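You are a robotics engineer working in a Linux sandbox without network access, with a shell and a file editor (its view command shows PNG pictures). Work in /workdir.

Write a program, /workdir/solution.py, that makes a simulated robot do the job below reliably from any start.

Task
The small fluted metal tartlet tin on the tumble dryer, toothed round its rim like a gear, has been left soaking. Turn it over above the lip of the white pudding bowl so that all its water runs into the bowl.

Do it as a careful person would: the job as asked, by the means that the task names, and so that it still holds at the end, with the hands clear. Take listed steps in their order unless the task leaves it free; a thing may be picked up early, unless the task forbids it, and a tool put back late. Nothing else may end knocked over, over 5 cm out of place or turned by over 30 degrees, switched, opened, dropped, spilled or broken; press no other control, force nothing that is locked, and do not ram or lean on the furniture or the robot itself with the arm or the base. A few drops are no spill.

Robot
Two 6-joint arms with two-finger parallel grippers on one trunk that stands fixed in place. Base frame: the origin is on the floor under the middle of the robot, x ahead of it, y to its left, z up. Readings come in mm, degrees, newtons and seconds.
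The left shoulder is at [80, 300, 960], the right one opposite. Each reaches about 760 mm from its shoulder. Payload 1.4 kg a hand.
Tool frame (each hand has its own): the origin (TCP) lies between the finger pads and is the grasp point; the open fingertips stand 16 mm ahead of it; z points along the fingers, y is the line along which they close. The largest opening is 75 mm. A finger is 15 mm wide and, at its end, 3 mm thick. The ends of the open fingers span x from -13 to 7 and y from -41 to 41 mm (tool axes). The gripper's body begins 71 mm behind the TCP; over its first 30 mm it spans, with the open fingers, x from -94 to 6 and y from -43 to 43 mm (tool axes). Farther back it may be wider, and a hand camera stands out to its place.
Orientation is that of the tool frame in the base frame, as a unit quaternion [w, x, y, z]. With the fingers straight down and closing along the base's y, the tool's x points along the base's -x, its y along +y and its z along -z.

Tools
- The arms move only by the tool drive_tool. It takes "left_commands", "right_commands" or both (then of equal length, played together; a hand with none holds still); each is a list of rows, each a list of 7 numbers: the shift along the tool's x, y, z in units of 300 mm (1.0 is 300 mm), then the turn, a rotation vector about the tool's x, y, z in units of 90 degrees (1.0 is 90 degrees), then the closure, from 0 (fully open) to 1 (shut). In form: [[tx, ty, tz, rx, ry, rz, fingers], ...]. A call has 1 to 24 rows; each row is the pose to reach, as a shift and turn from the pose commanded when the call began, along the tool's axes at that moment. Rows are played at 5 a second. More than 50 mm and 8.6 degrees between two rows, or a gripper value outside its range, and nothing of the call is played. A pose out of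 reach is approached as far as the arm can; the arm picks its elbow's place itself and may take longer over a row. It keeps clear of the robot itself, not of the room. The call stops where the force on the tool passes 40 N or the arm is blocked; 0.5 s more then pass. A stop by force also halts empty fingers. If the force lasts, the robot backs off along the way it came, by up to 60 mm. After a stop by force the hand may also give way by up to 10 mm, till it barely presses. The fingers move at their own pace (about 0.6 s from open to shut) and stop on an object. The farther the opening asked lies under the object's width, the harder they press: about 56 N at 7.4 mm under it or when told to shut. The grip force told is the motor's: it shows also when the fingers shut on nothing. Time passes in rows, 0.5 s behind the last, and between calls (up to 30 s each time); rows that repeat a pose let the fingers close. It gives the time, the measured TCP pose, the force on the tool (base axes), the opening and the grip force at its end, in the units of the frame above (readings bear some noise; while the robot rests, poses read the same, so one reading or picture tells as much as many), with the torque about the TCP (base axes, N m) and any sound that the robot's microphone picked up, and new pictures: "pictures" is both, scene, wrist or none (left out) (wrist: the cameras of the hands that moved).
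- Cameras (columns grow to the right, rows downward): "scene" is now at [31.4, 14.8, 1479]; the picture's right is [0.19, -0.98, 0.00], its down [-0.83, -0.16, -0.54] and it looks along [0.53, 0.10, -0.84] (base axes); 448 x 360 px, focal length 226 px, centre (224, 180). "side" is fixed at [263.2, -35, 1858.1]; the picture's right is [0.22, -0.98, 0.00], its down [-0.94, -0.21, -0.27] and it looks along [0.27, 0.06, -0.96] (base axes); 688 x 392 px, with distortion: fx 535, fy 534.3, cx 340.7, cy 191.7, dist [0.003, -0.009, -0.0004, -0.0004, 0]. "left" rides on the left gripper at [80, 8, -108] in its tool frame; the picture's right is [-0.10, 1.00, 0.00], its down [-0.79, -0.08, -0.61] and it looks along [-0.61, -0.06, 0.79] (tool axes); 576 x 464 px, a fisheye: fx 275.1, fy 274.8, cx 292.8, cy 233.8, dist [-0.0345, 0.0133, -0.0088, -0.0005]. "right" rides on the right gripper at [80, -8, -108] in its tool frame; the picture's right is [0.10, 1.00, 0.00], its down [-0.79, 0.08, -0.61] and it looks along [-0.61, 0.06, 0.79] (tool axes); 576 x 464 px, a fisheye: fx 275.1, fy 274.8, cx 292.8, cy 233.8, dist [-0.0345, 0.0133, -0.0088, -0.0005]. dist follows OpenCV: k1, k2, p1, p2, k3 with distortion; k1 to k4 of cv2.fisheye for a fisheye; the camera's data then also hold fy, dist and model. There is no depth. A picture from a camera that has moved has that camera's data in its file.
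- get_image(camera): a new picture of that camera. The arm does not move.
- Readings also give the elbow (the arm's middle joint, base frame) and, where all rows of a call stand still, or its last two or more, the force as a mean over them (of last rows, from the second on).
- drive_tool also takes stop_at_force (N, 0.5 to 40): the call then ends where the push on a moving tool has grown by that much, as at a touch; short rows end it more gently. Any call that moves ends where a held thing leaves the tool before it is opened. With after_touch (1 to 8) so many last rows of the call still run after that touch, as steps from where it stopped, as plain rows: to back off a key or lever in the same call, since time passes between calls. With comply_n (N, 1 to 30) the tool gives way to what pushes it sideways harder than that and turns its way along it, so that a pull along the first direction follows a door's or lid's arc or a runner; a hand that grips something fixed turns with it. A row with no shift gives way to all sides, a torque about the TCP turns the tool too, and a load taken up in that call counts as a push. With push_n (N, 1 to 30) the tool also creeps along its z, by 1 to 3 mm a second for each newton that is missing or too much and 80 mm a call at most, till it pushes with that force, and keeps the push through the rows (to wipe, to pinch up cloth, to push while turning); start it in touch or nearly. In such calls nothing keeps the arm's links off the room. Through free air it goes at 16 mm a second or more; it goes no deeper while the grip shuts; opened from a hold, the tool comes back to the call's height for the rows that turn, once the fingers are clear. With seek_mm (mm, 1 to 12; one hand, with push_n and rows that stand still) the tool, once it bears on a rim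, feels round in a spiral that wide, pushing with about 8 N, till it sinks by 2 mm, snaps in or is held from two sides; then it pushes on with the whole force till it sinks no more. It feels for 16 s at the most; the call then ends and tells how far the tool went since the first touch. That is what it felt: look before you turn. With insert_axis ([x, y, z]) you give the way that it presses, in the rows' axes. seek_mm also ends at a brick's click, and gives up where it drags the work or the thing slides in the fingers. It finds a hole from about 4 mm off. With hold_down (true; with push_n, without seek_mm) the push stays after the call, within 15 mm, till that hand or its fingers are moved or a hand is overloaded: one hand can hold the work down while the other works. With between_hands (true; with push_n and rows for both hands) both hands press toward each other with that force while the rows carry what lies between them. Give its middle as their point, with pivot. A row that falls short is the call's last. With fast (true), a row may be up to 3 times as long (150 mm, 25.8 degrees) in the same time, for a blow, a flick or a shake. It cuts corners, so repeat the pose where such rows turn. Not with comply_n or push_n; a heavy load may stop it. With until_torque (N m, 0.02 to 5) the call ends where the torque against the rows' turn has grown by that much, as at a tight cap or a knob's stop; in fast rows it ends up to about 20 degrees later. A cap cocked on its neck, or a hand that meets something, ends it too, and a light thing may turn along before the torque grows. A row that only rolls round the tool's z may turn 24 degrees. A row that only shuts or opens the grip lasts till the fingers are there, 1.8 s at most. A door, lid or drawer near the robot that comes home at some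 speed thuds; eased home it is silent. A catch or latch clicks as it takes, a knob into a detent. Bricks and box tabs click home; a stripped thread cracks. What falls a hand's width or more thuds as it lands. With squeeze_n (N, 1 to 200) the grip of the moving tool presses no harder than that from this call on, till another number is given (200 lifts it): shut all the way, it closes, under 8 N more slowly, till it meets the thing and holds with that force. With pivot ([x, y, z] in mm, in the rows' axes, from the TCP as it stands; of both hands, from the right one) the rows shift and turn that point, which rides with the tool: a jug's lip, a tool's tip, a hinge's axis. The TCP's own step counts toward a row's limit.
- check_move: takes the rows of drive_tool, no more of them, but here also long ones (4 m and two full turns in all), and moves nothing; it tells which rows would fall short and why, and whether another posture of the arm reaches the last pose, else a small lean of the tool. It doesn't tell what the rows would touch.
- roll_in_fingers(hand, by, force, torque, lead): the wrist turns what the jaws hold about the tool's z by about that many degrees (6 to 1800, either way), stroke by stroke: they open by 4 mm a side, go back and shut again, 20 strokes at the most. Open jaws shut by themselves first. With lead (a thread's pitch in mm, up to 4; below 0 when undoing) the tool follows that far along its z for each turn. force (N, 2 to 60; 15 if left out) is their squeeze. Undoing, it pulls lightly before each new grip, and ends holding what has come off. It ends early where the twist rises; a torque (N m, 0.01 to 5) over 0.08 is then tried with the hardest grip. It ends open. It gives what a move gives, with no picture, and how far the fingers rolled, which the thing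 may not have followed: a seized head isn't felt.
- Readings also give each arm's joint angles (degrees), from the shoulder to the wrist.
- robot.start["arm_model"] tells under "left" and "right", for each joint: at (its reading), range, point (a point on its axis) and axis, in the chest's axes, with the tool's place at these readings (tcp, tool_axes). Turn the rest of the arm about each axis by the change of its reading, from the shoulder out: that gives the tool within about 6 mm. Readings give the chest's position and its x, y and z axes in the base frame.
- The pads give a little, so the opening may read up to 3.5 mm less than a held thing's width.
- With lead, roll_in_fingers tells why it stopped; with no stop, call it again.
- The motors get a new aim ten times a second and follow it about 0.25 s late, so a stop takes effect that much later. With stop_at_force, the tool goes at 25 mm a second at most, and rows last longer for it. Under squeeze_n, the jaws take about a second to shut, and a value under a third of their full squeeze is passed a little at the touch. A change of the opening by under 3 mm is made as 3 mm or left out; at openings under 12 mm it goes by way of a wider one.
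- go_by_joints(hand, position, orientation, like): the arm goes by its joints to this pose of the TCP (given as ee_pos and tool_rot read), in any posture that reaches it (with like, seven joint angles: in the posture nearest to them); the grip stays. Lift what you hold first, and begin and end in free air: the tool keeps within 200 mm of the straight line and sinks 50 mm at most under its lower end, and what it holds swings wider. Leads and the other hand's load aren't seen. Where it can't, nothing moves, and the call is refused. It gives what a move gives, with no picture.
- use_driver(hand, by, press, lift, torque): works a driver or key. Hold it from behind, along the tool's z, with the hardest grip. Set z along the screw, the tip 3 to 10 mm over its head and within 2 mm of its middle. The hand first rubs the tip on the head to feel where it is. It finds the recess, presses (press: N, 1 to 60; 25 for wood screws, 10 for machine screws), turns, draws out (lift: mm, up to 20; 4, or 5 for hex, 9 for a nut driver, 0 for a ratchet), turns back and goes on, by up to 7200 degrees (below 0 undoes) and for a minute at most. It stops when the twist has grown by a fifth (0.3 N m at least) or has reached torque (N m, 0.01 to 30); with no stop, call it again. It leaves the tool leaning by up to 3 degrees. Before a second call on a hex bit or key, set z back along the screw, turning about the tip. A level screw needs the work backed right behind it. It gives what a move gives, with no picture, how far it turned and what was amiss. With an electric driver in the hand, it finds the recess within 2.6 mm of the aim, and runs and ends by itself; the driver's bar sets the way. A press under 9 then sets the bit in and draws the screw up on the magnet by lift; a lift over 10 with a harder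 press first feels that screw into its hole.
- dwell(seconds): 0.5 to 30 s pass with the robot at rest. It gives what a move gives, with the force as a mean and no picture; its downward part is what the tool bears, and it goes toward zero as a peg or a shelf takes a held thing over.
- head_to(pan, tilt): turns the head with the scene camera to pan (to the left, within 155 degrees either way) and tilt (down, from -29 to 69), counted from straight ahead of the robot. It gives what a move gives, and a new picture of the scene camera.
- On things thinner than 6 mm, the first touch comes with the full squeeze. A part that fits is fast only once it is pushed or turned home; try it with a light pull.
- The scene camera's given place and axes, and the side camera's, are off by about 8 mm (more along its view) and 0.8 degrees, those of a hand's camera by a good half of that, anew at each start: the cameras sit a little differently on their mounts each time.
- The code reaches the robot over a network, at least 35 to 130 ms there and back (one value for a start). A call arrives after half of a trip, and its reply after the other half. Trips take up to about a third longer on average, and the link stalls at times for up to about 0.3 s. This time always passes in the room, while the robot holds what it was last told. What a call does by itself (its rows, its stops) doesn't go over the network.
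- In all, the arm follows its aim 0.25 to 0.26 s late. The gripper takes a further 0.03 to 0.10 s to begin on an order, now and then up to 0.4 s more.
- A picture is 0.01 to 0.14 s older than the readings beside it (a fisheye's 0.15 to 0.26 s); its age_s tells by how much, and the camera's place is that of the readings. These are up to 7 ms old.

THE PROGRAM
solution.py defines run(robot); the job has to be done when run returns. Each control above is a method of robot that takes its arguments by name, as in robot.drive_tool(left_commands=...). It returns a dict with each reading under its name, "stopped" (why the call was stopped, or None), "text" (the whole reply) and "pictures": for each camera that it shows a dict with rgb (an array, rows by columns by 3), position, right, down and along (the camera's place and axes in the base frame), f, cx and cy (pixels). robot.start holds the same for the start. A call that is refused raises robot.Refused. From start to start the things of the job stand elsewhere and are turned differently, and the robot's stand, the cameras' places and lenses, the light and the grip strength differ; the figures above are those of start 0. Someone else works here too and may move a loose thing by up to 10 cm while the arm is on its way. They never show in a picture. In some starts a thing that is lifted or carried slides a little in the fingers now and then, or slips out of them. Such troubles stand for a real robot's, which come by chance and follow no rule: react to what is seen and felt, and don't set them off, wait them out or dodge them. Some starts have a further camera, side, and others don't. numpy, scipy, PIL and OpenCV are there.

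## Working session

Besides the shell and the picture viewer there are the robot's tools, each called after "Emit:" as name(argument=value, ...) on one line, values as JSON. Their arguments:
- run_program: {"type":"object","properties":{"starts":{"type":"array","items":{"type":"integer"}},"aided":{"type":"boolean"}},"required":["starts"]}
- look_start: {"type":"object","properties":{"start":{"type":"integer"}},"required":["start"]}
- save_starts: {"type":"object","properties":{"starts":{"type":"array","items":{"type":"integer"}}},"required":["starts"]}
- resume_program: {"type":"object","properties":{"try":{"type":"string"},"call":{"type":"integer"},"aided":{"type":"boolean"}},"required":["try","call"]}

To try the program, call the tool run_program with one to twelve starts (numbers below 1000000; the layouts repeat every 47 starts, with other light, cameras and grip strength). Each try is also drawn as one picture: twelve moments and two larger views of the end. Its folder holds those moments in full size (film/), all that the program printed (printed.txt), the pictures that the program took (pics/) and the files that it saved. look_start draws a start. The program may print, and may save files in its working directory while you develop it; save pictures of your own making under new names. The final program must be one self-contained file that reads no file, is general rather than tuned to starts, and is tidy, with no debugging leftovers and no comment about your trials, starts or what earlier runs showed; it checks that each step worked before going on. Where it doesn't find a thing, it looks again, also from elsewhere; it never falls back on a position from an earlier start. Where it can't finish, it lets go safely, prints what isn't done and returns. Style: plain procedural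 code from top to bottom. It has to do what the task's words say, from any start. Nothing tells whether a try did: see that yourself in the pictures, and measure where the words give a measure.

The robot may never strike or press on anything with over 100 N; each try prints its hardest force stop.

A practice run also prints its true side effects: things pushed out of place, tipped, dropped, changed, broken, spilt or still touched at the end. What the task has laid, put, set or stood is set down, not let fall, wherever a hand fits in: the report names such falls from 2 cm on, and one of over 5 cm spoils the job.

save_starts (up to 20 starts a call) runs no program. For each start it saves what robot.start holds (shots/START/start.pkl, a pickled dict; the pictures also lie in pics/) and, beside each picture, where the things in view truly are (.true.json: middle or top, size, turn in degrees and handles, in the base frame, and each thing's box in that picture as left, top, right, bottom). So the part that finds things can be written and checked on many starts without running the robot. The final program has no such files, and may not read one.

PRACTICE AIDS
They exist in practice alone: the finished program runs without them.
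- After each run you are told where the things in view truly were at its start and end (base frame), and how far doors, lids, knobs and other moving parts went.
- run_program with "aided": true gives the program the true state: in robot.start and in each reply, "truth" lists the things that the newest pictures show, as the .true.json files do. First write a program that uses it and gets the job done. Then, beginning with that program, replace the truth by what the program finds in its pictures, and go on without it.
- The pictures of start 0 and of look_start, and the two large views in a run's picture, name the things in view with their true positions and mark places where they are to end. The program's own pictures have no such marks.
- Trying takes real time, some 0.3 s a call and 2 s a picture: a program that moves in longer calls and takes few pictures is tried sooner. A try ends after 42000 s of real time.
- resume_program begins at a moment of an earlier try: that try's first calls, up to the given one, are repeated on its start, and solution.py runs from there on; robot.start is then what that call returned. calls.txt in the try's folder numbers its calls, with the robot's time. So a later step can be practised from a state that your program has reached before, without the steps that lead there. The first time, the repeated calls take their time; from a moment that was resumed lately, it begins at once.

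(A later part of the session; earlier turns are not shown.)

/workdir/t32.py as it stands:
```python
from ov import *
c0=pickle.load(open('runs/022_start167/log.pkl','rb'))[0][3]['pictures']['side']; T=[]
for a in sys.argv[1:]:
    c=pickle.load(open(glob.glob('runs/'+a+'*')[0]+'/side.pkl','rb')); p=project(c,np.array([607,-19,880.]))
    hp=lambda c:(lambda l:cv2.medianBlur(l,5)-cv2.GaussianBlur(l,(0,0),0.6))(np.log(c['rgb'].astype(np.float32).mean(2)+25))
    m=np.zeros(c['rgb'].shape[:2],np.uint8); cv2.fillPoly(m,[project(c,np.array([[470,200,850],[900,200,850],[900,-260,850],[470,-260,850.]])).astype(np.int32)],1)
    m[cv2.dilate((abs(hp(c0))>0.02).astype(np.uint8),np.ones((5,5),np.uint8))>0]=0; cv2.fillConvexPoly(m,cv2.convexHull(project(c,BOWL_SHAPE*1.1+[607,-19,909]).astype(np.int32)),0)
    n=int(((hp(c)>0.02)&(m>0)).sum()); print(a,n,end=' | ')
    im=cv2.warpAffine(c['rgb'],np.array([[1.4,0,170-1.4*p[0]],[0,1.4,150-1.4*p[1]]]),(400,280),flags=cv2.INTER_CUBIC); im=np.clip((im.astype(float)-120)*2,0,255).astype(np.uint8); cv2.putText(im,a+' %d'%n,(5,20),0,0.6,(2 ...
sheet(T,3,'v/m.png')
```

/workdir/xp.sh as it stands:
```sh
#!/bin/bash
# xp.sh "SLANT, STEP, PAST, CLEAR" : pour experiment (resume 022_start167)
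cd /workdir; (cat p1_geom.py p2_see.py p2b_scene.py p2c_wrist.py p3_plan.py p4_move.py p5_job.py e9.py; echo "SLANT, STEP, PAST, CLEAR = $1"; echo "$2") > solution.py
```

Emit:
resume_program(try="022_start167", call=67, aided=true)

```text
start 167: the program ran to its end; ended at 128 s after 19 calls; force stops 0; side effects: tartlet tin is still touched; picture: runs/030_start167/film.png
truly, at the start (base frame, mm): tartlet tin middle [520.0, 137.0, 863.0], turned -78.0 degrees; pudding bowl middle [607.0, -19.0, 880.0], turned 35.0 degrees; tumble dryer start button middle [444.0, -285.0, 760.0], slid to -0.0 (shut 0.0, open 2.0); washing machine start button middle [464.0, 345.0, 760.0], slid to -0.0 (shut 0.0, open 2.0); tumble dryer power button middle [444.0, -180.0, 760.0], slid to -0.0 (shut 0.0, open 2.0); washing machine power button middle [464.0, 450.0, 760.0], slid to -0.0 (shut 0.0, open 2.0); tumble dryer water tank middle [518.0, 158.0, 768.0], slid to 0.0 (shut 0.0, open 200.0); tumble dryer program dial middle [436.0, -25.0, 776.0], turned to -0.0 degrees (shut 0.0, open 315.0); egg cup middle [680.0, 150.0, 877.0], turned -180.0 degrees; washing machine program dial middle [456.0, 605.0, 776.0], turned to -0.0 degrees (shut 0.0, open 315.0); sock middle [719.0, 448.0, 855.0], its own corners (two of the hem, then the upper outer ends) [[576.0, 577.0, 859.0], [653.0, 386.0, 852.0], [900.0, 363.0, 853.0], [899.0, 443.0, 855.0]], the middle of its top edge [671.0, 468.0, 852.0], 100% lying open
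truly, at the end (base frame, mm): tartlet tin middle [351.0, -413.0, 1037.0], turned -116.0 degrees; pudding bowl middle [607.0, -19.0, 880.0], turned 35.0 degrees; washing machine power button middle [464.0, 450.0, 760.0], slid to -0.0 (shut 0.0, open 2.0); washing machine start button middle [464.0, 345.0, 760.0], slid to -0.0 (shut 0.0, open 2.0); tumble dryer start button middle [444.0, -285.0, 760.0], slid to -0.0 (shut 0.0, open 2.0); washing machine program dial middle [456.0, 605.0, 776.0], turned to -0.0 degrees (shut 0.0, open 315.0); sock middle [719.0, 448.0, 855.0], its own corners (two of the hem, then the upper outer ends) [[576.0, 577.0, 859.0], [653.0, 386.0, 852.0], [900.0, 363.0, 853.0], [899.0, 443.0, 855.0]], the middle of its top edge [671.0, 468.0, 852.0], 100% lying open; tumble dryer water tank middle [518.0, 158.0, 768.0], slid to 0.0 (shut 0.0, open 200.0); egg cup middle [680.0, 150.0, 877.0], turned -180.0 degrees
truly, parts that move: tumble dryer start button slides from 0 (shut) to 2 (open) mm: -0 at the start, -0 to -0 on the way, -0 at the end; washing machine start button slides from 0 (shut) to 2 (open) mm: -0 at the start, -0 to -0 on the way, -0 at the end; tumble dryer power button slides from 0 (shut) to 2 (open) mm: -0 at the start, -0 to -0 on the way, -0 at the end; washing machine power button slides from 0 (shut) to 2 (open) mm: -0 at the start, -0 to -0 on the way, -0 at the end; tumble dryer water tank slides from 0 (shut) to 200 (open) mm: 0 at the start, 0 to 0 on the way, 0 at the end; tumble dryer program dial turns from 0 (shut) to 315 (open) degrees: -0 at the start, -0 to -0 on the way, -0 at the end; washing machine program dial turns from 0 (shut) to 315 (open) degrees: -0 at the start, -0 to -0 on the way, -0 at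 the end
```

```bash
cd /workdir && ls runs | tail -3; python t32.py 028 029 030
```

```text
028_start167
029_start167
030_start167
028 402 | 029 166 | 030 174 | 
```

View /workdir/v/m.png

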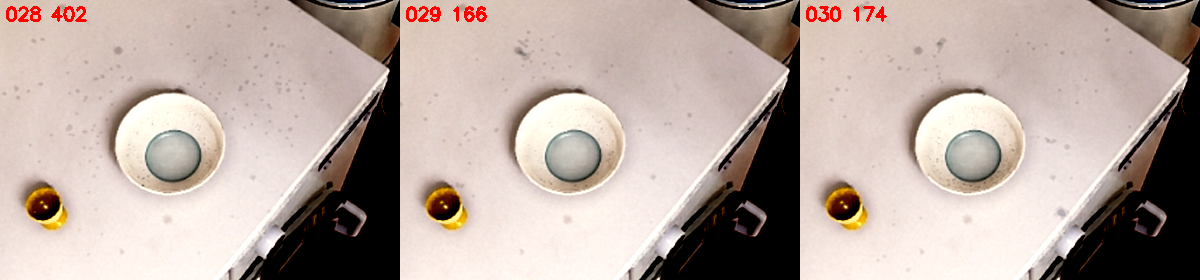

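```bash
cd /workdir; ./xp.sh "30, 6, 12, 10"
```

```text
(no output)
```

Emit:
resume_program(try="022_start167", call=67, aided=true)

```text
start 167: the program ran to its end; ended at 116 s after 14 calls; force stops 0; side effects: tartlet tin is still touched; picture: runs/031_start167/film.png
truly, at the start (base frame, mm): tartlet tin middle [520.0, 137.0, 863.0], turned -78.0 degrees; pudding bowl middle [607.0, -19.0, 880.0], turned 35.0 degrees; tumble dryer start button middle [444.0, -285.0, 760.0], slid to -0.0 (shut 0.0, open 2.0); washing machine start button middle [464.0, 345.0, 760.0], slid to -0.0 (shut 0.0, open 2.0); tumble dryer power button middle [444.0, -180.0, 760.0], slid to -0.0 (shut 0.0, open 2.0); washing machine power button middle [464.0, 450.0, 760.0], slid to -0.0 (shut 0.0, open 2.0); tumble dryer water tank middle [518.0, 158.0, 768.0], slid to 0.0 (shut 0.0, open 200.0); tumble dryer program dial middle [436.0, -25.0, 776.0], turned to -0.0 degrees (shut 0.0, open 315.0); egg cup middle [680.0, 150.0, 877.0], turned -180.0 degrees; washing machine program dial middle [456.0, 605.0, 776.0], turned to -0.0 degrees (shut 0.0, open 315.0); sock middle [719.0, 448.0, 855.0], its own corners (two of the hem, then the upper outer ends) [[576.0, 577.0, 859.0], [653.0, 386.0, 852.0], [900.0, 363.0, 853.0], [899.0, 443.0, 855.0]], the middle of its top edge [671.0, 468.0, 852.0], 100% lying open
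truly, at the end (base frame, mm): tartlet tin middle [351.0, -413.0, 1035.0], turned -116.0 degrees; pudding bowl middle [607.0, -19.0, 880.0], turned 35.0 degrees; washing machine power button middle [464.0, 450.0, 760.0], slid to -0.0 (shut 0.0, open 2.0); washing machine start button middle [464.0, 345.0, 760.0], slid to -0.0 (shut 0.0, open 2.0); tumble dryer start button middle [444.0, -285.0, 760.0], slid to -0.0 (shut 0.0, open 2.0); washing machine program dial middle [456.0, 605.0, 776.0], turned to -0.0 degrees (shut 0.0, open 315.0); sock middle [719.0, 448.0, 855.0], its own corners (two of the hem, then the upper outer ends) [[576.0, 577.0, 859.0], [653.0, 386.0, 852.0], [900.0, 363.0, 853.0], [899.0, 443.0, 855.0]], the middle of its top edge [671.0, 468.0, 852.0], 100% lying open; tumble dryer water tank middle [518.0, 158.0, 768.0], slid to 0.0 (shut 0.0, open 200.0); egg cup middle [680.0, 150.0, 877.0], turned -180.0 degrees
truly, parts that move: tumble dryer start button slides from 0 (shut) to 2 (open) mm: -0 at the start, -0 to -0 on the way, -0 at the end; washing machine start button slides from 0 (shut) to 2 (open) mm: -0 at the start, -0 to -0 on the way, -0 at the end; tumble dryer power button slides from 0 (shut) to 2 (open) mm: -0 at the start, -0 to -0 on the way, -0 at the end; washing machine power button slides from 0 (shut) to 2 (open) mm: -0 at the start, -0 to -0 on the way, -0 at the end; tumble dryer water tank slides from 0 (shut) to 200 (open) mm: 0 at the start, 0 to 0 on the way, 0 at the end; tumble dryer program dial turns from 0 (shut) to 315 (open) degrees: -0 at the start, -0 to -0 on the way, -0 at the end; washing machine program dial turns from 0 (shut) to 315 (open) degrees: -0 at the start, -0 to -0 on the way, -0 at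 the end
```

```bash
cd /workdir && ./xp.sh "30, 4, 36, 10"
```

```text
(no output)
```

Emit:
resume_program(try="022_start167", call=67, aided=true)

```text
start 167: the program ran to its end; ended at 122 s after 17 calls; force stops 0; side effects: tartlet tin is still touched; picture: runs/032_start167/film.png
truly, at the start (base frame, mm): tartlet tin middle [520.0, 137.0, 863.0], turned -78.0 degrees; pudding bowl middle [607.0, -19.0, 880.0], turned 35.0 degrees; tumble dryer start button middle [444.0, -285.0, 760.0], slid to -0.0 (shut 0.0, open 2.0); washing machine start button middle [464.0, 345.0, 760.0], slid to -0.0 (shut 0.0, open 2.0); tumble dryer power button middle [444.0, -180.0, 760.0], slid to -0.0 (shut 0.0, open 2.0); washing machine power button middle [464.0, 450.0, 760.0], slid to -0.0 (shut 0.0, open 2.0); tumble dryer water tank middle [518.0, 158.0, 768.0], slid to 0.0 (shut 0.0, open 200.0); tumble dryer program dial middle [436.0, -25.0, 776.0], turned to -0.0 degrees (shut 0.0, open 315.0); egg cup middle [680.0, 150.0, 877.0], turned -180.0 degrees; washing machine program dial middle [456.0, 605.0, 776.0], turned to -0.0 degrees (shut 0.0, open 315.0); sock middle [719.0, 448.0, 855.0], its own corners (two of the hem, then the upper outer ends) [[576.0, 577.0, 859.0], [653.0, 386.0, 852.0], [900.0, 363.0, 853.0], [899.0, 443.0, 855.0]], the middle of its top edge [671.0, 468.0, 852.0], 100% lying open
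truly, at the end (base frame, mm): tartlet tin middle [350.0, -412.0, 1035.0], turned -116.0 degrees; pudding bowl middle [607.0, -19.0, 880.0], turned 35.0 degrees; washing machine power button middle [464.0, 450.0, 760.0], slid to -0.0 (shut 0.0, open 2.0); washing machine start button middle [464.0, 345.0, 760.0], slid to -0.0 (shut 0.0, open 2.0); tumble dryer start button middle [444.0, -285.0, 760.0], slid to -0.0 (shut 0.0, open 2.0); washing machine program dial middle [456.0, 605.0, 776.0], turned to -0.0 degrees (shut 0.0, open 315.0); sock middle [719.0, 448.0, 855.0], its own corners (two of the hem, then the upper outer ends) [[576.0, 577.0, 859.0], [653.0, 386.0, 852.0], [900.0, 363.0, 853.0], [899.0, 443.0, 855.0]], the middle of its top edge [671.0, 468.0, 852.0], 100% lying open; tumble dryer water tank middle [518.0, 158.0, 768.0], slid to 0.0 (shut 0.0, open 200.0); egg cup middle [680.0, 150.0, 877.0], turned -180.0 degrees
truly, parts that move: tumble dryer start button slides from 0 (shut) to 2 (open) mm: -0 at the start, -0 to -0 on the way, -0 at the end; washing machine start button slides from 0 (shut) to 2 (open) mm: -0 at the start, -0 to -0 on the way, -0 at the end; tumble dryer power button slides from 0 (shut) to 2 (open) mm: -0 at the start, -0 to -0 on the way, -0 at the end; washing machine power button slides from 0 (shut) to 2 (open) mm: -0 at the start, -0 to -0 on the way, -0 at the end; tumble dryer water tank slides from 0 (shut) to 200 (open) mm: 0 at the start, 0 to 0 on the way, 0 at the end; tumble dryer program dial turns from 0 (shut) to 315 (open) degrees: -0 at the start, -0 to -0 on the way, -0 at the end; washing machine program dial turns from 0 (shut) to 315 (open) degrees: -0 at the start, -0 to -0 on the way, -0 at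 the end
```

```bash
cd /workdir && ./xp.sh "30, 2.5, -6, 22"
```

```text
(no output)
```

Emit:
resume_program(try="022_start167", call=67, aided=true)

```text
start 167: the program ran to its end; ended at 127 s after 19 calls; force stops 0; side effects: tartlet tin is still touched; picture: runs/033_start167/film.png
truly, at the start (base frame, mm): tartlet tin middle [520.0, 137.0, 863.0], turned -78.0 degrees; pudding bowl middle [607.0, -19.0, 880.0], turned 35.0 degrees; tumble dryer start button middle [444.0, -285.0, 760.0], slid to -0.0 (shut 0.0, open 2.0); washing machine start button middle [464.0, 345.0, 760.0], slid to -0.0 (shut 0.0, open 2.0); tumble dryer power button middle [444.0, -180.0, 760.0], slid to -0.0 (shut 0.0, open 2.0); washing machine power button middle [464.0, 450.0, 760.0], slid to -0.0 (shut 0.0, open 2.0); tumble dryer water tank middle [518.0, 158.0, 768.0], slid to 0.0 (shut 0.0, open 200.0); tumble dryer program dial middle [436.0, -25.0, 776.0], turned to -0.0 degrees (shut 0.0, open 315.0); egg cup middle [680.0, 150.0, 877.0], turned -180.0 degrees; washing machine program dial middle [456.0, 605.0, 776.0], turned to -0.0 degrees (shut 0.0, open 315.0); sock middle [719.0, 448.0, 855.0], its own corners (two of the hem, then the upper outer ends) [[576.0, 577.0, 859.0], [653.0, 386.0, 852.0], [900.0, 363.0, 853.0], [899.0, 443.0, 855.0]], the middle of its top edge [671.0, 468.0, 852.0], 100% lying open
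truly, at the end (base frame, mm): tartlet tin middle [352.0, -414.0, 1040.0], turned -116.0 degrees; pudding bowl middle [607.0, -19.0, 880.0], turned 35.0 degrees; washing machine power button middle [464.0, 450.0, 760.0], slid to -0.0 (shut 0.0, open 2.0); washing machine start button middle [464.0, 345.0, 760.0], slid to -0.0 (shut 0.0, open 2.0); tumble dryer start button middle [444.0, -285.0, 760.0], slid to -0.0 (shut 0.0, open 2.0); washing machine program dial middle [456.0, 605.0, 776.0], turned to -0.0 degrees (shut 0.0, open 315.0); sock middle [719.0, 448.0, 855.0], its own corners (two of the hem, then the upper outer ends) [[576.0, 577.0, 859.0], [653.0, 386.0, 852.0], [900.0, 363.0, 853.0], [899.0, 443.0, 855.0]], the middle of its top edge [671.0, 468.0, 852.0], 100% lying open; tumble dryer water tank middle [518.0, 158.0, 768.0], slid to 0.0 (shut 0.0, open 200.0); egg cup middle [680.0, 150.0, 877.0], turned -180.0 degrees
truly, parts that move: tumble dryer start button slides from 0 (shut) to 2 (open) mm: -0 at the start, -0 to -0 on the way, -0 at the end; washing machine start button slides from 0 (shut) to 2 (open) mm: -0 at the start, -0 to -0 on the way, -0 at the end; tumble dryer power button slides from 0 (shut) to 2 (open) mm: -0 at the start, -0 to -0 on the way, -0 at the end; washing machine power button slides from 0 (shut) to 2 (open) mm: -0 at the start, -0 to -0 on the way, -0 at the end; tumble dryer water tank slides from 0 (shut) to 200 (open) mm: 0 at the start, 0 to 0 on the way, 0 at the end; tumble dryer program dial turns from 0 (shut) to 315 (open) degrees: -0 at the start, -0 to -0 on the way, -0 at the end; washing machine program dial turns from 0 (shut) to 315 (open) degrees: -0 at the start, -0 to -0 on the way, -0 at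 the end
```

```bash
cd /workdir && python t32.py 031 032 033
```

```text
031 198 | 032 173 | 033 275 | 
```

View /workdir/v/m.png

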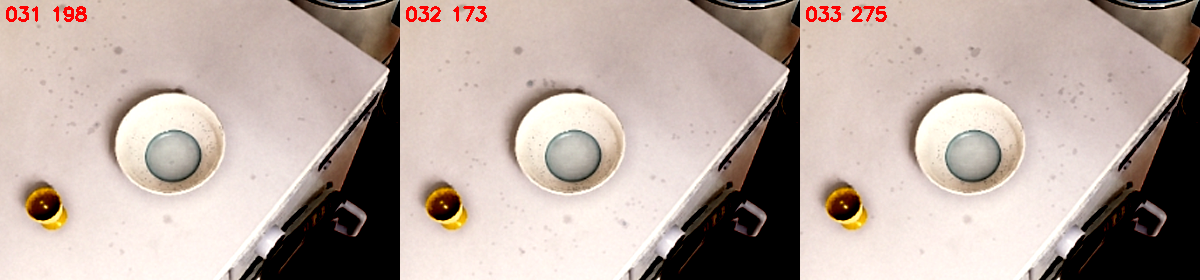

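```bash
cd /workdir && cat build.sh && wc -l p*.py dev.py && cat p1_geom.py p2_see.py
```

```text
#!/bin/bash
# build.sh      -> development build (logs notes.txt, log.pkl);  build.sh final -> clean program
cd /workdir; cat p1_geom.py p2_see.py p2b_scene.py p2c_wrist.py p3_plan.py p4_move.py p5_job.py > prog.py
if [ "$1" = final ]; then grep -v '^ *note(' prog.py > solution.py; else cat prog.py dev.py > solution.py; fi
python -m py_compile solution.py && wc -l solution.py
   54 p1_geom.py
   45 p2_see.py
   68 p2b_scene.py
  139 p2c_wrist.py
  194 p3_plan.py
  137 p4_move.py
  238 p5_job.py
  875 prog.py
   43 dev.py
 1793 total
"""Empty the tartlet tin into the pudding bowl and stand it back on the dryer.

Lengths are in mm and angles in degrees. A pose is a pair (position, rotation matrix).
"""
import cv2
import numpy as np
from scipy.optimize import least_squares
from scipy.spatial import cKDTree
from scipy.spatial.transform import Rotation

SIDE = {"left": 1, "right": -1}
UP = np.array([0.0, 0.0, 1.0])
TOP = 850.0
TIN_RADIUS, TIN_FOOT, TIN_HEIGHT = 32.5, 20.5, 24.3
BOWL_RADIUS, BOWL_HEIGHT = 73.0, 59.0
CLUTTER_HEIGHT = 60.0
RIM_LEVEL = TOP + TIN_HEIGHT
LIP_LEVEL = TOP + BOWL_HEIGHT


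# ---------------------------------------------------------------- geometry

def turn(vector):
    """Rotation matrix of a rotation vector given in degrees."""
    return Rotation.from_rotvec(np.radians(vector)).as_matrix()


def turn_between(start, end):
    """Rotation vector (degrees, base axes) that leads from one orientation to another."""
    return np.degrees(Rotation.from_matrix(end @ start.T).as_rotvec())


def heading(yaw):
    return np.array([np.cos(np.radians(yaw)), np.sin(np.radians(yaw)), 0.0])


def hand_axes(yaw, pitch, roll=0.0):
    """Tool axes with the fingers `pitch` below the level; at no roll the camera hangs underneath."""
    return turn([0, 0, yaw]) @ turn([0, pitch + 90, 0]) @ turn([0, 0, roll])


def facing(axes):
    """Yaw and pitch of the fingers."""
    return np.degrees(np.arctan2(axes[1, 2], axes[0, 2])), np.degrees(np.arcsin(-axes[2, 2]))


def ring(radius, height=0.0, count=48):
    angles = np.arange(count) * 2 * np.pi / count
    return np.stack([radius * np.cos(angles), radius * np.sin(angles), np.full(count, height)], 1)


def grid(xs, ys, zs):
    return np.stack(np.meshgrid(xs, ys, zs, indexing="ij"), -1).reshape(-1, 3).astype(float)


# ---------------------------------------------------------------- pictures

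def project(camera, points):
    """Pixels at which points appear."""
    axes = np.array([camera["right"], camera["down"], camera["along"]], float)
    seen = (np.asarray(points, float) - camera["position"]) @ axes.T
    if camera.get("model") == "fisheye":
        radius = np.hypot(seen[..., 0], seen[..., 1]) + 1e-9
        angle = np.arctan2(radius, seen[..., 2])
        scale = angle * np.polyval([*camera["dist"][::-1], 1], angle ** 2) / radius
    else:
        scale = 1 / np.maximum(seen[..., 2], 1e-3)
    return np.stack([camera["cx"] + camera["f"] * seen[..., 0] * scale,
                     camera["cy"] + camera.get("fy", camera["f"]) * seen[..., 1] * scale], -1)


def sample(image, pixels):
    """Image values at a two-dimensional array of pixels."""
    pixels = pixels.astype(np.float32)
    return np.concatenate([cv2.remap(image, part[..., 0], part[..., 1], cv2.INTER_LINEAR, borderMode=cv2.BORDER_REPLICATE)
                           for part in np.array_split(pixels, len(pixels) // 30000 + 1)])


def log_colours(camera, blur):
    return cv2.GaussianBlur(np.log(camera["rgb"].astype(np.float32) + 25), (0, 0), blur)


def outline_scores(camera, outlines, blur, floor, hidden=None, pale=1.0):
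    """How well each closed outline (an array of outlines by points by 3) follows edges in the picture, 0 to 1.

    Edges that are paler inside the outline than outside count `pale` times.
    """
    light = log_colours(camera, blur).mean(2)
    slope = np.dstack([cv2.Sobel(light, cv2.CV_32F, 1, 0), cv2.Sobel(light, cv2.CV_32F, 0, 1)]) / 8
    pixels = project(camera, outlines)
    tangent = np.roll(pixels, -1, 1) - np.roll(pixels, 1, 1)
    length = np.linalg.norm(tangent, axis=2) + 1e-9
    found = sample(slope, pixels)
    across = (found[..., 0] * tangent[..., 1] - found[..., 1] * tangent[..., 0]) / length
    match = np.where(across > 0, 1, pale) * across ** 2 / ((found ** 2).sum(2) + floor ** 2)
    inside = ((pixels > 2) & (pixels < np.array(light.shape[::-1]) - 3)).all(2)
    if hidden is not None:
        inside &= sample(hidden, pixels) < 0.5
    return (match * length * inside).sum(1) / np.maximum((length * inside).sum(1), 0.75 * length.sum(1))
```

```bash
cd /workdir && cat p2b_scene.py p2c_wrist.py
```

```text
# ---------------------------------------------------------------- survey with the head camera

CELL = 4.0
MAP_X = np.arange(260.0, 1060.0, CELL)
MAP_Y = np.arange(-520.0, 420.0, CELL)


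def plan_view(camera, level):
    """Lightness and colourfulness of the picture, laid out on a level plane."""
    cells = grid(MAP_X, MAP_Y, [level]).reshape(len(MAP_X), len(MAP_Y), 3)
    colours = sample(log_colours(camera, 0.5), project(camera, cells))
    light = colours.mean(2)
    tint = colours - light[..., None]
    usual = np.median(tint[light > np.percentile(light, 70)], 0)
    return light, np.linalg.norm(tint - usual, axis=2)


def band_mean(image, inner, outer):
    """Mean of a map over a ring round each cell."""
    steps = np.arange(-round(outer / CELL), round(outer / CELL) + 1) * CELL
    radius = np.hypot(*np.meshgrid(steps, steps))
    kernel = ((radius >= inner) & (radius <= outer)).astype(np.float32)
    return cv2.filter2D(image.astype(np.float32), -1, kernel / kernel.sum(), borderType=cv2.BORDER_REPLICATE)


def spot_bowl(camera):
    """Middle of the bowl's lip: a ring of the right size that is white inside. None if there is none."""
    light, colour = plan_view(camera, LIP_LEVEL)
    white = band_mean((light > np.percentile(light, 75) - 0.25) & (colour < 0.15), 0, BOWL_RADIUS - 10) > 0.85
    places = grid(MAP_X, MAP_Y, [LIP_LEVEL])[white.ravel()]
    if not len(places):
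        return None
    scores = outline_scores(camera, places[:, None] + ring(BOWL_RADIUS), 0.7, 0.012)
    return places[scores.argmax()] if scores.max() > 0.7 else None


def first_drop(light, start, way, drop):
    """First row from `start` on, going one way, beyond which most of a map gets darker by `drop`."""
    for row in range(start, len(light) - 3 if way > 0 else 2, way):
        if np.median(light[row] - light[row + 3 * way]) > drop:
            return row + 2 * way
    return len(light) - 1 if way > 0 else 0


def survey(camera):
    """Where the tin, the bowl, the top's edges and other things are. None if the tin or the bowl doesn't show."""
    bowl = spot_bowl(camera)
    if bowl is None:
        return None
    light, colour = plan_view(camera, TOP)
    row, column = np.searchsorted(MAP_X, bowl[0]), np.searchsorted(MAP_Y, bowl[1])
    front = first_drop(light[:, max(column - 25, 0):column + 75], row, -1, 0.13)
    left = first_drop(light[front:front + 130].T, column, 1, 0.25)
    right = first_drop(light[front:front + 130].T, column, -1, 0.13)
    on_top = np.zeros(light.shape, bool)
    on_top[front + 2:front + 150, right + 2:left - 1] = True
    rim_light, rim_colour = plan_view(camera, RIM_LEVEL - 4)
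    dark = (rim_light < np.median(light[on_top]) - 0.4) & (rim_colour < 0.25) & on_top
    likeness = band_mean(dark, 0, TIN_RADIUS - 4) - 1.5 * band_mean(dark, TIN_RADIUS + 3, TIN_RADIUS + 18)
    if likeness.max() < 0.55:
        return None
    on_top[front:front + 150, left - 1:left + 12] = True
    other = cv2.morphologyEx(((colour > 0.3) & on_top).astype(np.uint8), cv2.MORPH_OPEN, np.ones((3, 3), np.uint8))
    return {"tin": grid(MAP_X, MAP_Y, [RIM_LEVEL])[likeness.argmax()], "bowl": bowl,
            "clutter": grid(MAP_X, MAP_Y, [TOP])[other.ravel() > 0],
            "corner": np.array([MAP_X[front], MAP_Y[left], TOP])}


# ---------------------------------------------------------------- measuring with a hand camera

TIN_SHAPE = np.concatenate([ring(TIN_RADIUS), ring(TIN_FOOT, -TIN_HEIGHT)])
BOWL_SHAPE = np.concatenate([ring(*size) for size in ((BOWL_RADIUS, 0), (72, -3), (66, -24), (53.5, -41), (37.5, -57))])
# How things look: their shape, the faintest edge that counts, the worth of an outline that is paler than what lies behind.
TIN_LOOK = (TIN_SHAPE, 0.06, 0.4)
BOWL_LOOK = (BOWL_SHAPE, 0.025, 1.0)
FINGER_EDGE = np.array([[-28, 37.5, -17], [-20, 37.5, -3.8], [-13, 37.5, 5], [-5.5, 37.5, 13], [5.5, 37.5, 13.6],
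                        [6.5, 40, 11.4], [6.5, 42.5, -4], [6.5, 44.4, -14], [6.5, 52, -32], [6.5, 58, -47]])


def moved_camera(camera, position, axes):
    """The camera's data in the frame in which its present frame has this pose."""
    moved = dict(camera, position=position + axes @ camera["position"])
    moved.update({name: axes @ camera[name] for name in ("right", "down", "along")})
    return moved


def trace(camera, corners, pale, pull=1.0):
    """Points along a line of corners, evenly spaced in the picture, their outward normals, and `pale` and `pull` for each."""
    pixels = project(camera, corners)
    run = np.r_[0, np.cumsum(np.linalg.norm(np.diff(pixels, axis=0), axis=1))]
    steps = np.linspace(0, run[-1], 2 * int(np.clip(run[-1] / 3, 8, 400)) + 1)[1::2]
    points = np.stack([np.interp(steps, run, corners[:, k]) for k in range(3)], 1)
    tangents = np.gradient(project(camera, points), axis=0)
    normals = tangents[:, ::-1] * [1, -1] / (np.linalg.norm(tangents, axis=1, keepdims=True) + 1e-9)
    normals *= np.sign(np.sum((project(camera, points) - pixels.mean(0)) * normals))
    return points, normals, np.full(len(points), pale), np.full(len(points), pull)


def vessel_lines(camera, look, centre, axes):
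    """The silhouette of the tin or the bowl at a pose, and the near side of its rim, which steers a fit only from above."""
    shape, _, pale = look
    points = shape @ axes.T + centre
    hull = cv2.convexHull(project(camera, points).astype(np.float32), returnPoints=False).ravel()
    x, y, z = axes.T @ (camera["position"] - centre)
    near = shape[:17] @ (axes @ turn([0, 0, np.degrees(np.arctan2(y, x)) - 60])).T + centre
    return [trace(camera, points[np.r_[hull, hull[0]]], pale), trace(camera, near, 1.0, float(z > 0.1 * np.hypot(x, y)))]


def fit_outline(camera, lines_at, centre, axes, freedom, reaches, floor, hidden=None):
    """Shift and turn a body till its lines lie on edges. Gives its pose and how well each point of them does, 0 to 1."""
    light = log_colours(camera, 0.7).mean(2)
    change = np.zeros(6)
    for reach in (*reaches, 3):
        place, pose = centre + change[:3], turn(change[3:]) @ axes
        points, normals, pale, pull = (np.concatenate(part) for part in zip(*lines_at(place, pose)))
        pixels = project(camera, points)
        shown = ((pixels > 2) & (pixels < np.array(light.shape[::-1]) - 3)).all(1)
        if hidden is not None:
            shown &= sample(hidden, pixels[None])[0] < 0.5
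        if shown.mean() < 0.35:
            return centre, axes, np.zeros(len(points))
        body, pixels, normals, pale = (points[shown] - place) @ pose, pixels[shown], normals[shown], pale[shown]
        steps = np.arange(-reach - 1, reach + 1.01, 0.25)
        profiles = sample(light, pixels[:, None] + steps[:, None] * normals[:, None])
        rises, steps = profiles[:, 8:] - profiles[:, :-8], steps[4:-4]
        strengths = np.maximum(rises, -0.8 * pale[:, None] * rises)
        best = (strengths * (1 - 0.3 * (steps / reach) ** 2)).argmax(1)
        strength, rise = strengths[np.arange(len(best)), best], rises[np.arange(len(best)), best]
        weights = np.sqrt(np.clip(strength / (3 * floor), 0, 1)) * (strength > floor)
        edges = pixels + steps[best][:, None] * normals

        def costs(trial):
            placed = body @ (turn(trial[3:]) @ axes).T + centre + trial[:3]
            miss = ((project(camera, placed) - edges) * normals).sum(1) / max(0.8, reach / 5)
            return np.r_[pull[shown] * weights * np.sign(miss) * np.sqrt(np.log1p(miss ** 2)), trial / freedom]

        matches = (abs(steps[best]) < 1.8) * (weights > 0) * np.where(rise > 0, 1, pale)
        stride = np.array([2, 2, 2, 0.3, 0.3, 0.3]) * reach
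        change = least_squares(costs, change, bounds=(change - stride, change + stride),
                               x_scale=np.minimum(freedom, stride), max_nfev=12).x
    return place, pose, matches


def fit_mount(camera):
    """Pose at which the open fingers appear to a hand camera (given in the tool frame), or None."""
    def lines_at(centre, axes):
        return [trace(camera, (FINGER_EDGE * [1, side, 1]) @ axes.T + centre, 0.0) for side in (1, -1)]

    freedom = np.array([8, 8, 8, 0.35, 0.35, 0.35])
    centre, axes, matches = fit_outline(camera, lines_at, np.zeros(3), np.eye(3), freedom, (26, 16, 8, 4, 3), 0.15)
    return (centre, axes) if matches.mean() > 0.85 else None


def cover(camera, shapes):
    """Mask of the picture's parts that these convex bodies hide."""
    mask = np.zeros(camera["rgb"].shape[:2], np.uint8)
    for shape in shapes:
        cv2.fillConvexPoly(mask, cv2.convexHull(project(camera, shape).round().astype(np.int32)), 1)
    return cv2.dilate(mask, np.ones((9, 9), np.uint8)).astype(np.float32)


def finger_shapes(gap):
    finger = np.r_[[[-60, 37.5, -60], [6.5, 37.5, -60], [6.5, 61, -60]], FINGER_EDGE] - [0, (75 - gap) / 2, 0]
    return [finger * [1, side, 1] for side in (1, -1)]


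def unrest(camera, look, centre, axes, hidden):
    """Number of points just outside the silhouette where the picture isn't plain, as is the case round the water's edge."""
    points, normals, _, _ = vessel_lines(camera, look, centre, axes)[0]
    pixels = (project(camera, points) + 6 * normals)[None]
    light = sample(log_colours(camera, 0.7).mean(2), pixels)[0]
    return np.sum((abs(np.roll(light, 1) - np.roll(light, -1)) > 0.1) & (sample(hidden, pixels)[0] < 0.5))


def locate(camera, look, centre, axes, span, hidden):
    """Find the tin or the bowl within `span` of a guess. Gives its pose and the share of its lines that matches."""
    shape, floor, pale = look
    sight = centre - camera["position"]
    along = sight / np.linalg.norm(sight)
    across = np.cross(along, UP) / np.linalg.norm(along[:2])
    step = max(np.linalg.norm(sight), 1.4 * span) / 110
    fine = np.arange(-span, span + 0.1, step)
    shifts = grid(np.arange(-span, span + 0.1, 93 * step ** 2 / shape[0, 0]), fine, fine)
    shifts = shifts @ np.array([along, across, np.cross(along, across)])
    shifts = shifts[(abs(shifts[:, 2]) < 38) & (np.linalg.norm(shifts, axis=1) <= span)]
    sights = sight + shifts
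    swings = np.arctan2(sights[:, 1], sights[:, 0]) - np.arctan2(sight[1], sight[0])
    turns = axes @ Rotation.from_rotvec(swings[:, None] * UP).as_matrix() @ axes.T
    silhouette = vessel_lines(camera, look, centre, axes)[0][0] - centre
    silhouette = silhouette[np.linspace(0, len(silhouette), 40, endpoint=False).astype(int)]
    scores = np.zeros(len(shifts))
    for points, worth, weight in ((silhouette, pale, 1), (shape[:48:2] @ axes.T, 1, 0.5)):
        for part in np.array_split(np.arange(len(shifts)), len(shifts) // 8000 + 1):
            outlines = (centre + shifts[part])[:, None] + points @ turns[part].transpose(0, 2, 1)
            scores[part] += weight * outline_scores(camera, outlines, 1.8, floor / 6, hidden, worth)
    starts = [(np.zeros(3), (3, 3)), (np.zeros(3), (7, 5, 4, 3))]
    for _ in range(5):
        starts.append((shifts[scores.argmax()], (6, 5, 4, 3)))
        scores[np.linalg.norm(shifts - starts[-1][0], axis=1) < 10] = 0
    fits = [fit_outline(camera, lambda place, pose: vessel_lines(camera, look, place, pose), centre + shift, axes,
                        np.array([20, 20, 20, 5, 5, 0.05]), reaches, floor, hidden) for shift, reaches in starts]
    merits = [((2 * matches - 1).sum() - 0.8 * unrest(camera, look, place, pose, hidden), np.linalg.norm(place - centre) / span)
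              for place, pose, matches in fits]
    place, pose, matches = fits[np.argmax([merit - 0.3 * abs(merit) * far for merit, far in merits])]
    return place, pose, matches.mean()
```

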